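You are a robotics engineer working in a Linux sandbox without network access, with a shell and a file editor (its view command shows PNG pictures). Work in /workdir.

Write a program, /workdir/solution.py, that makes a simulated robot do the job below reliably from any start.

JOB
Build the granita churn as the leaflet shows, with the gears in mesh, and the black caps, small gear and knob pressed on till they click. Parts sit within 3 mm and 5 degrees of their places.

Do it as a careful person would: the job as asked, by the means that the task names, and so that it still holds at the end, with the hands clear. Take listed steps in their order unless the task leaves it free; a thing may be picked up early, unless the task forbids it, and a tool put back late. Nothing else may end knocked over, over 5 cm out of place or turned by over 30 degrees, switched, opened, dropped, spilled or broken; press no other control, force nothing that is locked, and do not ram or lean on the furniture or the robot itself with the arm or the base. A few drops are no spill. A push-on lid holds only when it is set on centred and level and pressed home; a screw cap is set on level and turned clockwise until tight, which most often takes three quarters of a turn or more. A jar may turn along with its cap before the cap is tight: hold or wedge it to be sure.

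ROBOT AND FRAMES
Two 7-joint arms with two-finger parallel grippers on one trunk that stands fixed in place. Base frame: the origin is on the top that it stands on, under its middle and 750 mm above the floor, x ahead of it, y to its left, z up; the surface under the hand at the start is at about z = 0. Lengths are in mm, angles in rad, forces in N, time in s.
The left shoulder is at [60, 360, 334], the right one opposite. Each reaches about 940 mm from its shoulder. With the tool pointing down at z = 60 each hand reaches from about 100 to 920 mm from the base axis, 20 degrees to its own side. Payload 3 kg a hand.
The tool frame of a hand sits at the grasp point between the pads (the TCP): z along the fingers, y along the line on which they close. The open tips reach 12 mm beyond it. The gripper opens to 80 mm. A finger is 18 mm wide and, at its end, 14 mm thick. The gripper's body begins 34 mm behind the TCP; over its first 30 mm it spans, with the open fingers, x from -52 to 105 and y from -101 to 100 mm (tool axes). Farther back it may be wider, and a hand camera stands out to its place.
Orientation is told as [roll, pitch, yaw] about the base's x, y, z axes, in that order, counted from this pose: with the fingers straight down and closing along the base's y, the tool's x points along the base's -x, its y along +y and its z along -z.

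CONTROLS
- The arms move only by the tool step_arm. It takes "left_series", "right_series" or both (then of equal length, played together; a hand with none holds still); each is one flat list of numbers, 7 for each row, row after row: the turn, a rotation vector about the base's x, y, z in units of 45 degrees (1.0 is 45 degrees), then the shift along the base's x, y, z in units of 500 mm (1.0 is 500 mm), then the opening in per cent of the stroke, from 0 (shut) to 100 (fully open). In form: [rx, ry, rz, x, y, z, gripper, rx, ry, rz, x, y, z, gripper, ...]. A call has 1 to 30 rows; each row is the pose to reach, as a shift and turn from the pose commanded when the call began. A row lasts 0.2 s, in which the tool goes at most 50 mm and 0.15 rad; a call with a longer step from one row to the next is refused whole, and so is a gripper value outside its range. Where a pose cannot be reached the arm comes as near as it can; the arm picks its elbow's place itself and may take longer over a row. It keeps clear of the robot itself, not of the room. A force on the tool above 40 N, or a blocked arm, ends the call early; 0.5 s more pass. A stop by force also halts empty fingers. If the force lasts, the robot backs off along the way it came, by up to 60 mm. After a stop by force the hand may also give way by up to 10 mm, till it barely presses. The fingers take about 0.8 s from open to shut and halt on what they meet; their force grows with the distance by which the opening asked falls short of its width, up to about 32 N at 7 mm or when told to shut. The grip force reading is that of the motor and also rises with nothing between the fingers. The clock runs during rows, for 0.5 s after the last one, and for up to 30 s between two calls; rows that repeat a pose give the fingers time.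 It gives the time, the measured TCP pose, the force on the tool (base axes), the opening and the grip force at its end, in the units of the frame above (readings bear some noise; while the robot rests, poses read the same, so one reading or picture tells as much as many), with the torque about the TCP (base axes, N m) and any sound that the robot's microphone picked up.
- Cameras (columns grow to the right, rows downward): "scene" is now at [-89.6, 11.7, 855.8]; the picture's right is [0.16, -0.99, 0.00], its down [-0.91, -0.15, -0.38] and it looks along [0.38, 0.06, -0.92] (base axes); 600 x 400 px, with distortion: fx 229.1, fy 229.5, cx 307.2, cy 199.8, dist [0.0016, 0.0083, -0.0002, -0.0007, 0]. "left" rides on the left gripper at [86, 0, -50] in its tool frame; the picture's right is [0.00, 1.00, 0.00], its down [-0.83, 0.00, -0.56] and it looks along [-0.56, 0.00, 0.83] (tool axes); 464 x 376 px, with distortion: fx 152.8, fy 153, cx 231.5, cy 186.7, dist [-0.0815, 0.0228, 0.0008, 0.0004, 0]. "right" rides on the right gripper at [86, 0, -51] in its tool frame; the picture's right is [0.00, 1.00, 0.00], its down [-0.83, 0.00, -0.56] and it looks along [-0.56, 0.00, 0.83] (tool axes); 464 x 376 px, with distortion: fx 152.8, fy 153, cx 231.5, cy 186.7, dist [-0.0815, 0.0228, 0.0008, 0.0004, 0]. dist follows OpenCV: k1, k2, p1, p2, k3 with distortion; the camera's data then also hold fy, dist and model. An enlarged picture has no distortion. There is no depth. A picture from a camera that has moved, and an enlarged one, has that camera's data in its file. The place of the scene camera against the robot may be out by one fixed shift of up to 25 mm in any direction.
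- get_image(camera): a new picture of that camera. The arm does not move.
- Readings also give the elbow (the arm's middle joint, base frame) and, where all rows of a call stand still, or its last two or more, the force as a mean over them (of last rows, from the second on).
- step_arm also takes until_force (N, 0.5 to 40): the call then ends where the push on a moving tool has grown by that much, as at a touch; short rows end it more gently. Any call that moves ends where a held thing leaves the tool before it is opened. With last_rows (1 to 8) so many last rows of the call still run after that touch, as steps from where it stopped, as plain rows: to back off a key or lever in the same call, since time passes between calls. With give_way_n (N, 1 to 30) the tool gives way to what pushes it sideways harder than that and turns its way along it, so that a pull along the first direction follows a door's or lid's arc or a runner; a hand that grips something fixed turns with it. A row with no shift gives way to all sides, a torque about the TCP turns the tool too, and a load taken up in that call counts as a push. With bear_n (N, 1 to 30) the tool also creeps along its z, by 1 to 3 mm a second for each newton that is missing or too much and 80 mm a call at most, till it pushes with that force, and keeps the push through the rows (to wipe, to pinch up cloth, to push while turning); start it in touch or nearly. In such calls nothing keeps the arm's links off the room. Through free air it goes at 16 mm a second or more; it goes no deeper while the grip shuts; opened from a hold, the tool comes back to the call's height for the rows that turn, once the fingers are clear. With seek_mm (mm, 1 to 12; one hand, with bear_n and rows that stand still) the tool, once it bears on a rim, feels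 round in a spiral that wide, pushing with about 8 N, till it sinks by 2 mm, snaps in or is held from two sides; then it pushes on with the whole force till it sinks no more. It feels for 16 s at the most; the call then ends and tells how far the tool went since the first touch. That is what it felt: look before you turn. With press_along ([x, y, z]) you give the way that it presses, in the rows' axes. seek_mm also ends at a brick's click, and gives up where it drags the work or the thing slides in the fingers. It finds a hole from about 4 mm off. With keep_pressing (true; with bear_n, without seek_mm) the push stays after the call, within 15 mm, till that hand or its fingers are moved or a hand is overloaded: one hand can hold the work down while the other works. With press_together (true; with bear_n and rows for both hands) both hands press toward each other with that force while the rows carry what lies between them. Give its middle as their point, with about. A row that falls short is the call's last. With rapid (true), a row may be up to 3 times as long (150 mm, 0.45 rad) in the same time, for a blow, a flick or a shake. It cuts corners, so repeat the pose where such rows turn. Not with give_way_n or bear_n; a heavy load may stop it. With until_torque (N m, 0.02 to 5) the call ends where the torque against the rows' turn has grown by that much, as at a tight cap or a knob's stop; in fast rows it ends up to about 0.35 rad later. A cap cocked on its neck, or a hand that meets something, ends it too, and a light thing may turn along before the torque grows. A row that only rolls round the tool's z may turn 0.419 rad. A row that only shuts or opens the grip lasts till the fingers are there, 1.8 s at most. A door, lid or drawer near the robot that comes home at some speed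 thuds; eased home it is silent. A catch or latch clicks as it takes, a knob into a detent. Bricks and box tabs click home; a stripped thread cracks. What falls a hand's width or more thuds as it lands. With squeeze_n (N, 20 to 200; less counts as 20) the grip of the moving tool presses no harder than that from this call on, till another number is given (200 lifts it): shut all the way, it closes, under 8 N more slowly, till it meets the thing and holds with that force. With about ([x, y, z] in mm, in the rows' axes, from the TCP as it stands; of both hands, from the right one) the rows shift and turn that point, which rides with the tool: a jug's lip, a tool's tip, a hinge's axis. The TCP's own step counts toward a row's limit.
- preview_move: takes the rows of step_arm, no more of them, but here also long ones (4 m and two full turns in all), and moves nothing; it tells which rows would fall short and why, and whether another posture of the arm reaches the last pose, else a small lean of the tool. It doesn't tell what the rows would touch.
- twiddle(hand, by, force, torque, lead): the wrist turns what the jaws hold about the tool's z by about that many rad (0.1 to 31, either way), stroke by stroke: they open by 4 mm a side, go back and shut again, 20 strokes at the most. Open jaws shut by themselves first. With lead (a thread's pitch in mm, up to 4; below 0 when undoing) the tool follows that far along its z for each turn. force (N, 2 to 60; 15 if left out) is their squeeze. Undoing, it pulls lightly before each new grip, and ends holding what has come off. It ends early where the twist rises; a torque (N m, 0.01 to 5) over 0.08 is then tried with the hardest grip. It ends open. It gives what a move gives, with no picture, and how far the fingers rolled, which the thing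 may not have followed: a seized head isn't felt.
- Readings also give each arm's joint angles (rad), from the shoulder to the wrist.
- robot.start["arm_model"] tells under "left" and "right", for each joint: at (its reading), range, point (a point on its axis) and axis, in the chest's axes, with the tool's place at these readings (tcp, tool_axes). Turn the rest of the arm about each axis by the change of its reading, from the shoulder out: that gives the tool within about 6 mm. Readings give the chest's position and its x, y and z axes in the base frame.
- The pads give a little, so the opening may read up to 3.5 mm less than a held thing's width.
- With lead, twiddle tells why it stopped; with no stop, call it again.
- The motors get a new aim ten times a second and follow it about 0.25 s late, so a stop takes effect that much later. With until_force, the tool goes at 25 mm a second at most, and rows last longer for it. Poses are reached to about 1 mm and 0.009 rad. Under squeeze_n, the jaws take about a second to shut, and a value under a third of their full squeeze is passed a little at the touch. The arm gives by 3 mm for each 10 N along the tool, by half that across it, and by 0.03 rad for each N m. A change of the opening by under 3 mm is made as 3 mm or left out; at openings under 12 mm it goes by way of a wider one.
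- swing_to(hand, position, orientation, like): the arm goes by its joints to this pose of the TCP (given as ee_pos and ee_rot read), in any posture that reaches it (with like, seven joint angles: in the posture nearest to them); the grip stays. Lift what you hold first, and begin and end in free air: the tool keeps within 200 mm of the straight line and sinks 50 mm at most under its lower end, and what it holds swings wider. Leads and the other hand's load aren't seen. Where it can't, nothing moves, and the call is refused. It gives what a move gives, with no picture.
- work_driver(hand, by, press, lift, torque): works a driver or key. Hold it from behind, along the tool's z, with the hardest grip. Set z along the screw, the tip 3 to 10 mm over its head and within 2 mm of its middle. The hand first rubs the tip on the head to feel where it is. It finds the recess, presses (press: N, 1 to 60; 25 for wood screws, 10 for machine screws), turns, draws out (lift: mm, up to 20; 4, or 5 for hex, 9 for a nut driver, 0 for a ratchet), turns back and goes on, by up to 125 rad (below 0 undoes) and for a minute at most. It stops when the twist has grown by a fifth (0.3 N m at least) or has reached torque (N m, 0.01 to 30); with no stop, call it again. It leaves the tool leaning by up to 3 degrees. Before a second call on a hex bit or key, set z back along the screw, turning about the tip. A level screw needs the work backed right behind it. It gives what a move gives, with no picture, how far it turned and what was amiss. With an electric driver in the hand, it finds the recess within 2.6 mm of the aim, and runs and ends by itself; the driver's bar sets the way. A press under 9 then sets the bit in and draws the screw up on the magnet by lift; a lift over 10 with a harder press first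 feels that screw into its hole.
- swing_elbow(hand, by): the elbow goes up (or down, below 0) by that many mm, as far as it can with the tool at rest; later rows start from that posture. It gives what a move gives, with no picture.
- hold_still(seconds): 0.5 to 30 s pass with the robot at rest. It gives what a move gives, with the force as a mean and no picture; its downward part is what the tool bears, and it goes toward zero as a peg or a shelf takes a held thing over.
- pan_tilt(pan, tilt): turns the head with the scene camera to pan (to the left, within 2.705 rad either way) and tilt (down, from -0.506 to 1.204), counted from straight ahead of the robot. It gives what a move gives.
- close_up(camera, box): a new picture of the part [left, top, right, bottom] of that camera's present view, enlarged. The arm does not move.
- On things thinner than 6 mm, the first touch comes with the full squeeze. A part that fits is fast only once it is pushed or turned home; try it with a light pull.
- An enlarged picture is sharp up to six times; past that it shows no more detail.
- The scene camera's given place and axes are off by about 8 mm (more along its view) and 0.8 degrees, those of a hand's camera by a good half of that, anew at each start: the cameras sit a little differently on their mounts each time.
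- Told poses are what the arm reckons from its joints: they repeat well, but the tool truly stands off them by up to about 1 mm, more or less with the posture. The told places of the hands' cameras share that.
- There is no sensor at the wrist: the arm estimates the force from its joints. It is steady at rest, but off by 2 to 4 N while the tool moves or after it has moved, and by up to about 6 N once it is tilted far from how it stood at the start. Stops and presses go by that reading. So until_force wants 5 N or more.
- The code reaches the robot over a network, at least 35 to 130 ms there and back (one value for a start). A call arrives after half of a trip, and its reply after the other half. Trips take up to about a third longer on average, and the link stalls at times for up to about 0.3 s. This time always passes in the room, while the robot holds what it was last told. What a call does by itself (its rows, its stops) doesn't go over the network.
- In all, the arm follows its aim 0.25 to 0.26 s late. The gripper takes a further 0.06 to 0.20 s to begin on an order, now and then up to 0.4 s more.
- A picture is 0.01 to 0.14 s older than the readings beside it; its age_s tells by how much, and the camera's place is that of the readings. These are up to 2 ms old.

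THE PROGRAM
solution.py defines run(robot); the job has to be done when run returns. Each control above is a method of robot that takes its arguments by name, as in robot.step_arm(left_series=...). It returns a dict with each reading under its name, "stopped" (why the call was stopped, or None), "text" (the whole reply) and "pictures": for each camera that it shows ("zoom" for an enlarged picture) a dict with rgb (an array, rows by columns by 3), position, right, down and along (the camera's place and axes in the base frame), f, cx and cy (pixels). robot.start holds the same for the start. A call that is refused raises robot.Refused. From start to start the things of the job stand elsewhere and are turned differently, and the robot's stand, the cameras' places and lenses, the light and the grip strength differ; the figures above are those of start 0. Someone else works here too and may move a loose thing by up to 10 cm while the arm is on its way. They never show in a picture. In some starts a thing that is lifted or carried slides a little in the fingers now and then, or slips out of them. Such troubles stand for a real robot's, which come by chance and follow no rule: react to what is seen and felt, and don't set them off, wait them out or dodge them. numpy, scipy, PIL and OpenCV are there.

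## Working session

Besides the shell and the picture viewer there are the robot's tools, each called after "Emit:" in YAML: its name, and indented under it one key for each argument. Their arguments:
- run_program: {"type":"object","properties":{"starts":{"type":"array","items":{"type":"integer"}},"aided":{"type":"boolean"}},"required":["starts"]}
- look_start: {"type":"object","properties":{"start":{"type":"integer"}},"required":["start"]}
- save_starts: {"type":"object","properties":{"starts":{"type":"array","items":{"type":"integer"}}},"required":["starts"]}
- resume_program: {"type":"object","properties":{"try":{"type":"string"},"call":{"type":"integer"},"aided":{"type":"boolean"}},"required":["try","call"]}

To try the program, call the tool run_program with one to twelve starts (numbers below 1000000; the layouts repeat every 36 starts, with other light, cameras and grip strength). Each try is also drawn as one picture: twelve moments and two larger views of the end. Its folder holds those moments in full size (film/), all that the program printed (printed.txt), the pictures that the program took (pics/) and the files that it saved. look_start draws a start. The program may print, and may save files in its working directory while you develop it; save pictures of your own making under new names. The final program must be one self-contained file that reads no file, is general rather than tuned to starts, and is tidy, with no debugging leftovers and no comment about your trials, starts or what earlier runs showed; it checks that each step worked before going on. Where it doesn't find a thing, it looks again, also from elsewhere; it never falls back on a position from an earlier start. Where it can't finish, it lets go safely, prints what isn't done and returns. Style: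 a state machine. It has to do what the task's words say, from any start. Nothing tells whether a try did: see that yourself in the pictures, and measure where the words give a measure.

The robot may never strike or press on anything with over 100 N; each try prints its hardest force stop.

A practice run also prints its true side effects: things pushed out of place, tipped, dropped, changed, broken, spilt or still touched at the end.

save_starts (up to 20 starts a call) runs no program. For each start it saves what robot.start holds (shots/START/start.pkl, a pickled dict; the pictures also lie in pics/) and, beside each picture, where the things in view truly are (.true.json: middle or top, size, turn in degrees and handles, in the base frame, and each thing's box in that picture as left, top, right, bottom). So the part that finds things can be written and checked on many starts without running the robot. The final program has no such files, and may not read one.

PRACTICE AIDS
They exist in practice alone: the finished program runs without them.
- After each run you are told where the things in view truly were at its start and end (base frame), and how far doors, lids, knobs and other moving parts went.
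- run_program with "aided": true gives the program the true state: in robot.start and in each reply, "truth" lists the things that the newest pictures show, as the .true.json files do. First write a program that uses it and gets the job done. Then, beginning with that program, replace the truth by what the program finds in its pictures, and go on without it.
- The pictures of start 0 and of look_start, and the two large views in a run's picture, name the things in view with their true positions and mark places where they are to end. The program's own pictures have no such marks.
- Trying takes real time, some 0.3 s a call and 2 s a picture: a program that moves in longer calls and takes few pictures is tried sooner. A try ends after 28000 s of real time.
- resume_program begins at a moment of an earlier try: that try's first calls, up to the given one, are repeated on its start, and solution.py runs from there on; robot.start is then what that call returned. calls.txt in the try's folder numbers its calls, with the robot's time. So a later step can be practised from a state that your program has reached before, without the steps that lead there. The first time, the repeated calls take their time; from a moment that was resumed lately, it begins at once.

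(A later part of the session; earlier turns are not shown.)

```bash
cd /workdir; wc -l src/*.py; ls dev; ls runs | tail -20
```

```text
   101 src/a_geom.py
   149 src/b_shape.py
   178 src/c_parts.py
   266 src/d_fit.py
   212 src/e_arm.py
   174 src/f_hand.py
   226 src/g_kit.py
   161 src/h_survey.py
   736 src/i_churn.py
  2203 total
__pycache__
data.py
debug.py
e1.py
e2.py
ex.py
hard
k0.py
lay.py
lg.sh
lib.py
m2.py
m3.py
m_parts.py
m_stand.py
mode.txt
mont.py
mounts0.pkl
off.py
plan.py
resume.txt
show.py
stub.py
sub.py
surv.py
t_fk.py
watch.sh
why.py
why2.py
x0.py
zoom.py
034_start47
034_start51
034_start56
034_start58
034_start65
034_start67
035_start41
035_start42
035_start51
035_start65
035_start67
035_start69
035_start70
036_start40
036_start43
036_start48
036_start49
036_start50
036_start52
036_start75
```

```bash
cd /workdir; cat src/a_geom.py src/b_shape.py src/c_parts.py
```

```text
"""Builds the granita churn of the leaflet with a two-armed robot.

The program is a state machine (class Churn, at the end of the file). It rests on
  - shapes of the parts and of the hand, which serve both for seeing and for keeping clear,
  - an edge fitter that finds a shape's pose in calibrated pictures,
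  - a survey that maps the bench and proposes where each part lies,
  - an arm model that chooses postures and ways between them.
Lengths are in mm, angles in rad; a pose is a 4 x 4 matrix.
"""
import collections
import functools
import itertools

import cv2
import numpy as np
from scipy import ndimage
from scipy.sparse.csgraph import dijkstra
from scipy.spatial import ConvexHull, cKDTree
from scipy.spatial.transform import Rotation

# ---------------------------------------------------------------- poses

PI = np.pi
X, Y, Z = np.eye(3)
POINTING_DOWN = np.diag([-1.0, 1.0, -1.0, 1.0])


def shift(x=0.0, y=0.0, z=0.0):
    pose = np.eye(4)
    pose[:3, 3] = x, y, z
    return pose


def turn(rotvec):
    pose = np.eye(4)
    pose[:3, :3] = cv2.Rodrigues(np.asarray(rotvec, float))[0]
    return pose


def standing(x, y, z=0.0, yaw=0.0):
    return shift(x, y, z) @ turn(Z * yaw)


def inverse(pose):
    back = np.eye(4)
    back[:3, :3] = pose[:3, :3].T
    back[:3, 3] = -pose[:3, :3].T @ pose[:3, 3]
    return back


def carry(pose, points):
    return np.asarray(points, float) @ pose[:3, :3].T + pose[:3, 3]


def tool_at(x, y, z, heading=0.0, lean=0.0):
    """A tool pose; the camera looks along `heading`, and a positive `lean` lifts the camera's side."""
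    return standing(x, y, z, heading) @ turn(Y * lean) @ POINTING_DOWN


def origin(pose):
    return pose[:3, 3].copy()


def yaw_of(pose):
    return np.arctan2(pose[1, 0], pose[0, 0])


def tilt_of(pose):
    return np.arccos(np.clip(pose[2, 2], -1, 1))


def wrap(angle, period=2 * PI):
    return (angle + period / 2) % period - period / 2


def norm(vectors):
    return np.linalg.norm(vectors, axis=-1)


def unit(vectors):
    return vectors / np.maximum(norm(vectors), 1e-9)[..., None]


def rotvec_between(start, end):
    """The turn, about the base's axes, that takes one pose's axes to the other's."""
    return Rotation.from_matrix(end[:3, :3] @ start[:3, :3].T).as_rotvec()


def nudged(pose, step):
    """The pose shifted by step[:3] and turned by step[3:], both in its own axes."""
    return pose @ shift(*step[:3]) @ turn(step[3:])


def raised(pose, height):
    return shift(z=height) @ pose


def circle(count, phase=0.0):
    angles = phase + np.arange(count) * 2 * PI / count
    return np.stack([np.cos(angles), np.sin(angles), np.zeros(count)], 1)


# ---------------------------------------------------------------- shapes

class Shape:
    """A rigid thing: rods and rings give its edges in a picture, convex solids give its bulk.

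    Its `paint` holds for the solids that are added before bare() is called.
    """

    def __init__(self, paint=None):
        self.rods, self.rings, self.solids = [], [], []
        self.paint, self.painted = paint, np.inf

    def bare(self):
        self.painted = len(self.solids)

    def moved(self, pose):
        """The same shape, told in another frame."""
        shape, axes = Shape(self.paint), pose[:3, :3]
        shape.painted = self.painted
        shape.rods = [(carry(pose, a), carry(pose, b), *radii) for a, b, *radii in self.rods]
        shape.rings = [(carry(pose, centre), radius, axes @ own) for centre, radius, own in self.rings]
        shape.solids = [(normals @ axes.T, offsets + normals @ axes.T @ origin(pose)) for normals, offsets in self.solids]
        return shape

    def rod(self, a, b, radius_a=0.0, radius_b=None):
        """A cone's two outlines; with no radius, a crease."""
        self.rods.append((np.array(a, float), np.array(b, float), radius_a,
                          radius_a if radius_b is None else radius_b))

    def path(self, corners):
        for a, b in zip(corners, corners[1:]):
            self.rod(a, b)

    def ring(self, centre, radius):
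        self.rings.append((np.array(centre, float), radius, np.eye(3)))

    def block(self, low, high, pose=np.eye(4)):
        normals = np.vstack([np.eye(3), -np.eye(3)]) @ pose[:3, :3].T
        offsets = np.r_[np.maximum(low, high), -np.minimum(low, high)]
        self.solids.append((normals, offsets + normals @ origin(pose)))

    def hull(self, corners):
        planes = np.unique(ConvexHull(corners).equations.round(5), axis=0)
        self.solids.append((planes[:, :3], -planes[:, 3]))

    def rounded_block(self, low, high, radius):
        """A block with rounded edges, and its outline."""
        low, high = np.minimum(low, high) + radius, np.maximum(low, high) - radius
        corners = np.array(list(itertools.product(*zip(low, high))))
        for a, b in itertools.combinations(corners, 2):
            if np.count_nonzero(a != b) == 1:
                self.rod(a, b, radius)
        normals = unit(np.array([n for n in itertools.product((-1.0, 0, 1), repeat=3) if any(n)]))
        self.solids.append((normals, (normals @ corners.T).max(1) + 0.92 * radius))

    def cone(self, x, y, radius_a, z_a, radius_b, z_b):
        around = circle(20)
        normals = np.vstack([unit(around * (z_b - z_a) + Z * (radius_a - radius_b)), Z, -Z])
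        rim = np.array([x, y, z_a]) + around * radius_a * 0.987
        self.solids.append((normals, np.r_[(normals[:-2] * rim).sum(1), z_b, -z_a]))

    def turned(self, profile, x=0.0, y=0.0, plain=()):
        """A body of revolution from (radius, z) pairs, bottom first; `plain` pairs show no crease."""
        for index, (radius, z) in enumerate(profile):
            if index not in plain:
                self.ring((x, y, z), radius)
        for (radius_a, z_a), (radius_b, z_b) in zip(profile, profile[1:]):
            if z_b > z_a:
                self.rod((x, y, z_a), (x, y, z_b), radius_a, radius_b)
                self.cone(x, y, radius_a, z_a, radius_b, z_b)

    def edges(self, eye, spacing):
        """Points on the edges as seen from `eye`, hidden or not, and the edges' directions."""
        points, directions = [np.zeros((0, 3))], [np.zeros((0, 3))]
        for a, b, radius_a, radius_b in self.rods:
            length = np.linalg.norm(b - a)
            lines = [(a, b)] if radius_a == radius_b == 0 else outlines(a, b, radius_a, radius_b, eye)
            count = max(1, round(length / spacing))
            for start, end in lines:
                points.append(start + np.outer((np.arange(count) + 0.5) / count, end - start))
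                directions.append(np.tile(unit(end - start), (count, 1)))
        for centre, radius, axes in self.rings:
            around = circle(max(8, round(2 * PI * radius / spacing)), 0.1) @ axes.T
            points.append(centre + radius * around)
            directions.append(np.cross(axes[:, 2], around))
        return np.vstack(points), np.vstack(directions)

    def hits(self, points, eye, margin):
        """For each solid, grown by `margin`: the share of the way from `eye` to each point at which it is met."""
        rays, shares = points - eye, []
        for normals, offsets in self.solids:
            speed = normals @ rays.T
            when = (offsets + margin - normals @ eye)[:, None] / np.where(np.abs(speed) < 1e-9, 1e-9, speed)
            enter = np.where(speed < 0, when, 0).max(0)
            leave = np.where(speed >= 0, when, np.inf).min(0)
            shares.append(np.where((0 < enter) & (enter < leave), enter, np.inf))
        return np.array(shares).reshape(len(self.solids), len(points))

    def hides(self, points, eye, margin=-0.15):
        return (self.hits(points, eye, margin) < 1).any(0)

    def shows_paint(self, points, eye):
        """Whether the line of sight through each point first meets a painted solid."""
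        shares = self.hits(points, eye, 0.0)
        return np.isfinite(shares.min(0)) & (shares.argmin(0) < self.painted)

    def skin(self):
        """Points all over the shape's surface, a few millimetres apart."""
        eyes = 1e4 * np.vstack([np.eye(3), -np.eye(3)]) + 1.0
        outline = np.vstack([self.edges(eye, 3.0)[0] for eye in eyes[:2]])
        low, high = outline.min(0), outline.max(0)
        points = [outline]
        for axis, eye in zip(itertools.cycle(range(3)), eyes):
            spans = [[low[i]] if i == axis else np.arange(low[i] + 1, high[i], 5.0) for i in range(3)]
            grid = np.stack(np.meshgrid(*spans), -1).reshape(-1, 3)
            share = self.hits(grid, eye, 0.0).min(0)
            met = np.isfinite(share)
            points.append(eye + (grid[met] - eye) * share[met, None])
        return thinned(np.vstack(points), 3.0)

    def distance(self, points):
        """A lower bound of each point's distance from the shape; below 0 inside it."""
        return np.min([(normals @ points.T - offsets[:, None]).max(0) for normals, offsets in self.solids], 0)


def thinned(points, cell):
    return points[np.unique(np.round(points / cell).astype(int), axis=0, return_index=True)[1]]


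def as_balls(points, radius):
    return np.c_[points, np.full(len(points), radius)]


def outlines(a, b, radius_a, radius_b, eye):
    """The two lines along which a cone is seen edge-on."""
    length = np.linalg.norm(b - a)
    axis = (b - a) / length
    height = (eye - a) @ axis
    across = eye - a - height * axis
    cosine = (radius_a + (radius_b - radius_a) * height / length) / max(np.linalg.norm(across), 1e-9)
    if abs(cosine) >= 1:
        return []
    across = unit(across)
    sideways = np.cross(axis, across) * np.sqrt(1 - cosine ** 2)
    return [(a + radius_a * out, b + radius_b * out)
            for out in (across * cosine + sideways, across * cosine - sideways)]


# ---------------------------------------------------------------- the kit and the hand
# Each part's frame has its origin in the middle of its foot, with z up as it is built in.

ANY = (-999, 999)
# Hue (degrees), saturation and lightness are counted against the bench's wood (see View.colours);
# `tint` is the way in which the tones change at an edge, from whatever lies around to this paint.
Paint = collections.namedtuple('Paint', 'hue saturation lightness tint')
TEAL = Paint((197, 222), (0.25, 9), ANY, (0, -1, -0.2))
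BLUE = Paint((222, 255), (0.45, 9), ANY, (0, -0.5, -1))
YELLOW = Paint((72, 95), (0.85, 9), ANY, (0.3, 0, 1))
ORANGE = Paint((42, 71), (0.85, 9), ANY, (0, 1, 0.3))
RED = Paint((5, 42), (0.55, 9), ANY, (0, 1, 0))
BLACK = Paint(ANY, (-1, 0.42), (-9, -0.4), (-1, 0, 0))
WHITE = Paint(ANY, (-1, 0.22), (-0.1, 9), None)
GREY = Paint(ANY, (-1, 0.3), ANY, None)
WOOD = Paint((50, 78), (0.38, 0.76), ANY, None)

QUARTERS = [turn(Z * k * PI / 2) for k in range(4)]

POST_X, AXLE_X, CRANK_RADIUS = 85.0, 36.9, 15.8
FLOOR_Z, SLOT_Y, BRIDGE_Z, BRIDGE_THICKNESS, GEAR_THICKNESS = 12.0, 56.2, 140.5, 9.0, 12.0
CRANK_TO_TOOTH = np.radians(1.8)
FOOT_RADIUS = 100.0


def stand_shape():
    """The posts lie along x; the yellow badge faces -y."""
    shape = Shape(TEAL)
    for pose in QUARTERS:
        for rim in ([(74, -68, 85), (74, 68, 85)], [(66.9, -67, 85), (66.9, 67, 85)]):
            shape.path(carry(pose, rim))
        shape.rod(*carry(pose, [(70, 70, 2), (70, 70, 83)]), 4.0)
        shape.block((66.9, -72, 0), (74, 72, 85), pose)
    shape.block((-67, -67, 0), (67, 67, FLOOR_Z))
    for side in (1, -1):
        shape.rounded_block((side * 72, -11.7, 46), (side * 95.3, 11.7, 83.4), 2.0)
    shape.bare()
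    for pose in QUARTERS:
        shape.block((34, 34, 0), (66.9, 66.9, 84), pose)
    for side in (1, -1):
        shape.turned([(6.5, 84), (6.5, BRIDGE_Z), (4, BRIDGE_Z), (4, 161), (2.8, 163)], side * POST_X, plain=(0, 3))
    return shape


def pack_shape():
    shape = Shape(BLUE)
    shape.rounded_block((-33.05, -10.05, 0), (33.05, 10.05, 94.1), 3.0)
    return shape


def can_shape():
    shape = Shape(GREY)
    for z, radius in ((0, 42), (105, 42), (105, 39.9)):
        shape.ring((0, 0, z), radius)
    shape.rod((0, 0, 0), (0, 0, 105), 42)
    shape.cone(0, 0, 42, 0, 42, 3)
    for angle in np.arange(18) * PI / 9:
        shape.block((39.9, -7.2, 0), (41.3, 7.2, 105), turn(Z * angle))
    return shape


def paddle_shape():
    shape = Shape(GREY)
    shape.turned([(5, 77.7), (5, 134.6), (4, 134.6), (4, 147.2), (2.8, 149)], plain=(0, 3))
    shape.cone(0, 0, 5, 0, 5, 77.7)
    for pose in QUARTERS:
        shape.block((0, -1.5, 0), (37.3, 1.5, 77.7), pose)
        for y in (1.5, -1.5):
            shape.path(carry(pose, [(6, y, 77.7), (37.3, y, 77.7), (37.3, y, 4)]))
            shape.path(carry(pose, [(6, y, 0), (34, y, 0)]))
    return shape


def lid_shape():
    shape = Shape(WHITE)
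    shape.turned([(44, 7), (44, 10.3), (14, 10.3), (14, 27)])
    shape.ring((0, 0, 27), 5.6)
    shape.ring((0, 0, 0), 37)
    shape.cone(0, 0, 37, 0, 39.3, 7)
    return shape


def bridge_shape():
    """The axle of the large gear stands on +x."""
    shape, top = Shape(TEAL), BRIDGE_THICKNESS
    shape.rounded_block((-99.2, -15.05, 0), (99.2, 15.05, top - 0.2), 0.0)
    shape.bare()
    for x, radius in ((0, 5.8), (POST_X, 4.5), (-POST_X, 4.5)):
        shape.ring((x, 0, top - 0.2), radius)
    shape.turned([(8.05, top - 0.2), (8.05, top + 0.9), (4, top + 0.9), (4, 23.5), (2.8, 25.3)], AXLE_X, plain=(0, 3))
    return shape


def cap_shape():
    shape = Shape(BLACK)
    shape.turned([(10, 0), (10, 16), (8, 18)])
    return shape


def add_teeth(shape, count, root, tip, half, phase=0.0):
    for angle in phase + np.arange(count) * 2 * PI / count:
        pose, top = turn(Z * angle), GEAR_THICKNESS - 0.9
        shape.path(carry(pose, [(tip, 0, 0.9), (tip, 0, top)]))
        for side in (1, -1):
            shape.path(carry(pose, [(root + 0.5, side * half, top), (tip, side * 0.3, top)]))
        flank = [(root - 1, half), (root + 0.5, half), (tip, 0.3)]
        shape.hull(carry(pose, [(x, side * y, z) for x, y in flank for side in (1, -1) for z in (0.9, top)]))


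def small_gear_shape():
    """A tooth points along x."""
    shape = Shape(ORANGE)
    shape.turned([(9.65, 0), (9.65, GEAR_THICKNESS)], plain=(0, 1))
    shape.turned([(8.5, GEAR_THICKNESS), (8.5, 20.5), (7, 22)], plain=(0,))
    add_teeth(shape, 12, 9.65, 13.7, 1.4)
    return shape


def large_gear_shape():
    """The crank pin stands on +x."""
    shape = Shape(YELLOW)
    shape.turned([(21.65, 0), (21.65, GEAR_THICKNESS)], plain=(0,))
    shape.ring((0, 0, GEAR_THICKNESS), 4.4)
    add_teeth(shape, 24, 21.65, 25.7, 1.1, CRANK_TO_TOOTH)
    shape.bare()
    shape.turned([(3, GEAR_THICKNESS), (3, 24), (2, 25.6)], CRANK_RADIUS, plain=(1,))
    return shape


def knob_shape():
    """The bore is in the narrow end, at the origin."""
    shape = Shape(RED)
    shape.turned([(8.5, 0), (8.4, 14.5), (9.5, 28.5), (6.2, 33)], plain=(1, 2))
    return shape


def trunk_shape(shoulders):
    """The camera's mast and the arms' feet, which overhang the bench."""
    shape = Shape()
    shape.turned([(45, 0), (45, 85)])
    shape.rounded_block((-92, -27, 83), (74, 27, 107), 0.0)
    shape.rod((0, 0, 105), (-140, 0, 800), 16)
    for x, y, _ in shoulders:
        shape.turned([(73, 0), (70, 33), (FOOT_RADIUS, 33), (FOOT_RADIUS, 260)], x, y)
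        shape.rounded_block((x - 150, y - 92, 0), (x - 12, y + 92, 25), 0.0)
        shape.rounded_block((x - 140, y - 72, 25), (x - 20, y + 72, 80), 0.0)
    return shape


@functools.cache
def hand_shape(gap):
    """The gripper with its camera, in the tool's frame."""
    shape = Shape()
    for side in (1, -1):
        for sections in ([(9, 0, 14.5, 11.7), (9.5, 0, 17, -7)],
                         [(9.5, 8, 17, -7), (10.5, 10, 26, -25), (10.5, 10, 26.5, -36)]):
            shape.hull([(x, side * (gap / 2 + y), z) for half, inner, outer, z in sections
                        for x in (half, -half) for y in (inner, outer)])
    body = [(14, 92, -34.5), (19, 101, -50), (20, 104, -101), (32, 35, -101)]
    shape.hull([(a * x, b * y, z) for x, y, z in body for a in (1, -1) for b in (1, -1)])
    shape.block((-52, -17, -88), (-20, 17, -44))
    for half, section in ((16, [(92, -47), (109, -72), (90, -86), (73, -61)]),
                          (12, [(25, -102), (25, -88), (82, -66), (85, -80)])):
        shape.hull([(x, y, z) for x, z in section for y in (half, -half)])
    shape.cone(0, 0, 48, -240, 46, -101)
    return shape


@functools.cache
def hand_corners(gap):
    """The points of the gripper that can come nearest to the bench."""
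    corners = [(x, side * (gap / 2 + y), 11.7) for x in (9, -9) for y in (0, 14.5) for side in (1, -1)]
    corners += [(x, y, z) for x, half, z in ((14, 92, -34.5), (-14, 92, -34.5), (19, 101, -50), (-19, 101, -50),
                                             (-52, 17, -44), (-52, 17, -88), (92, 16, -47), (109, 16, -72))
                for y in (half, -half)]
    return np.vstack([corners, circle(12) * 47 - Z * 101])
```

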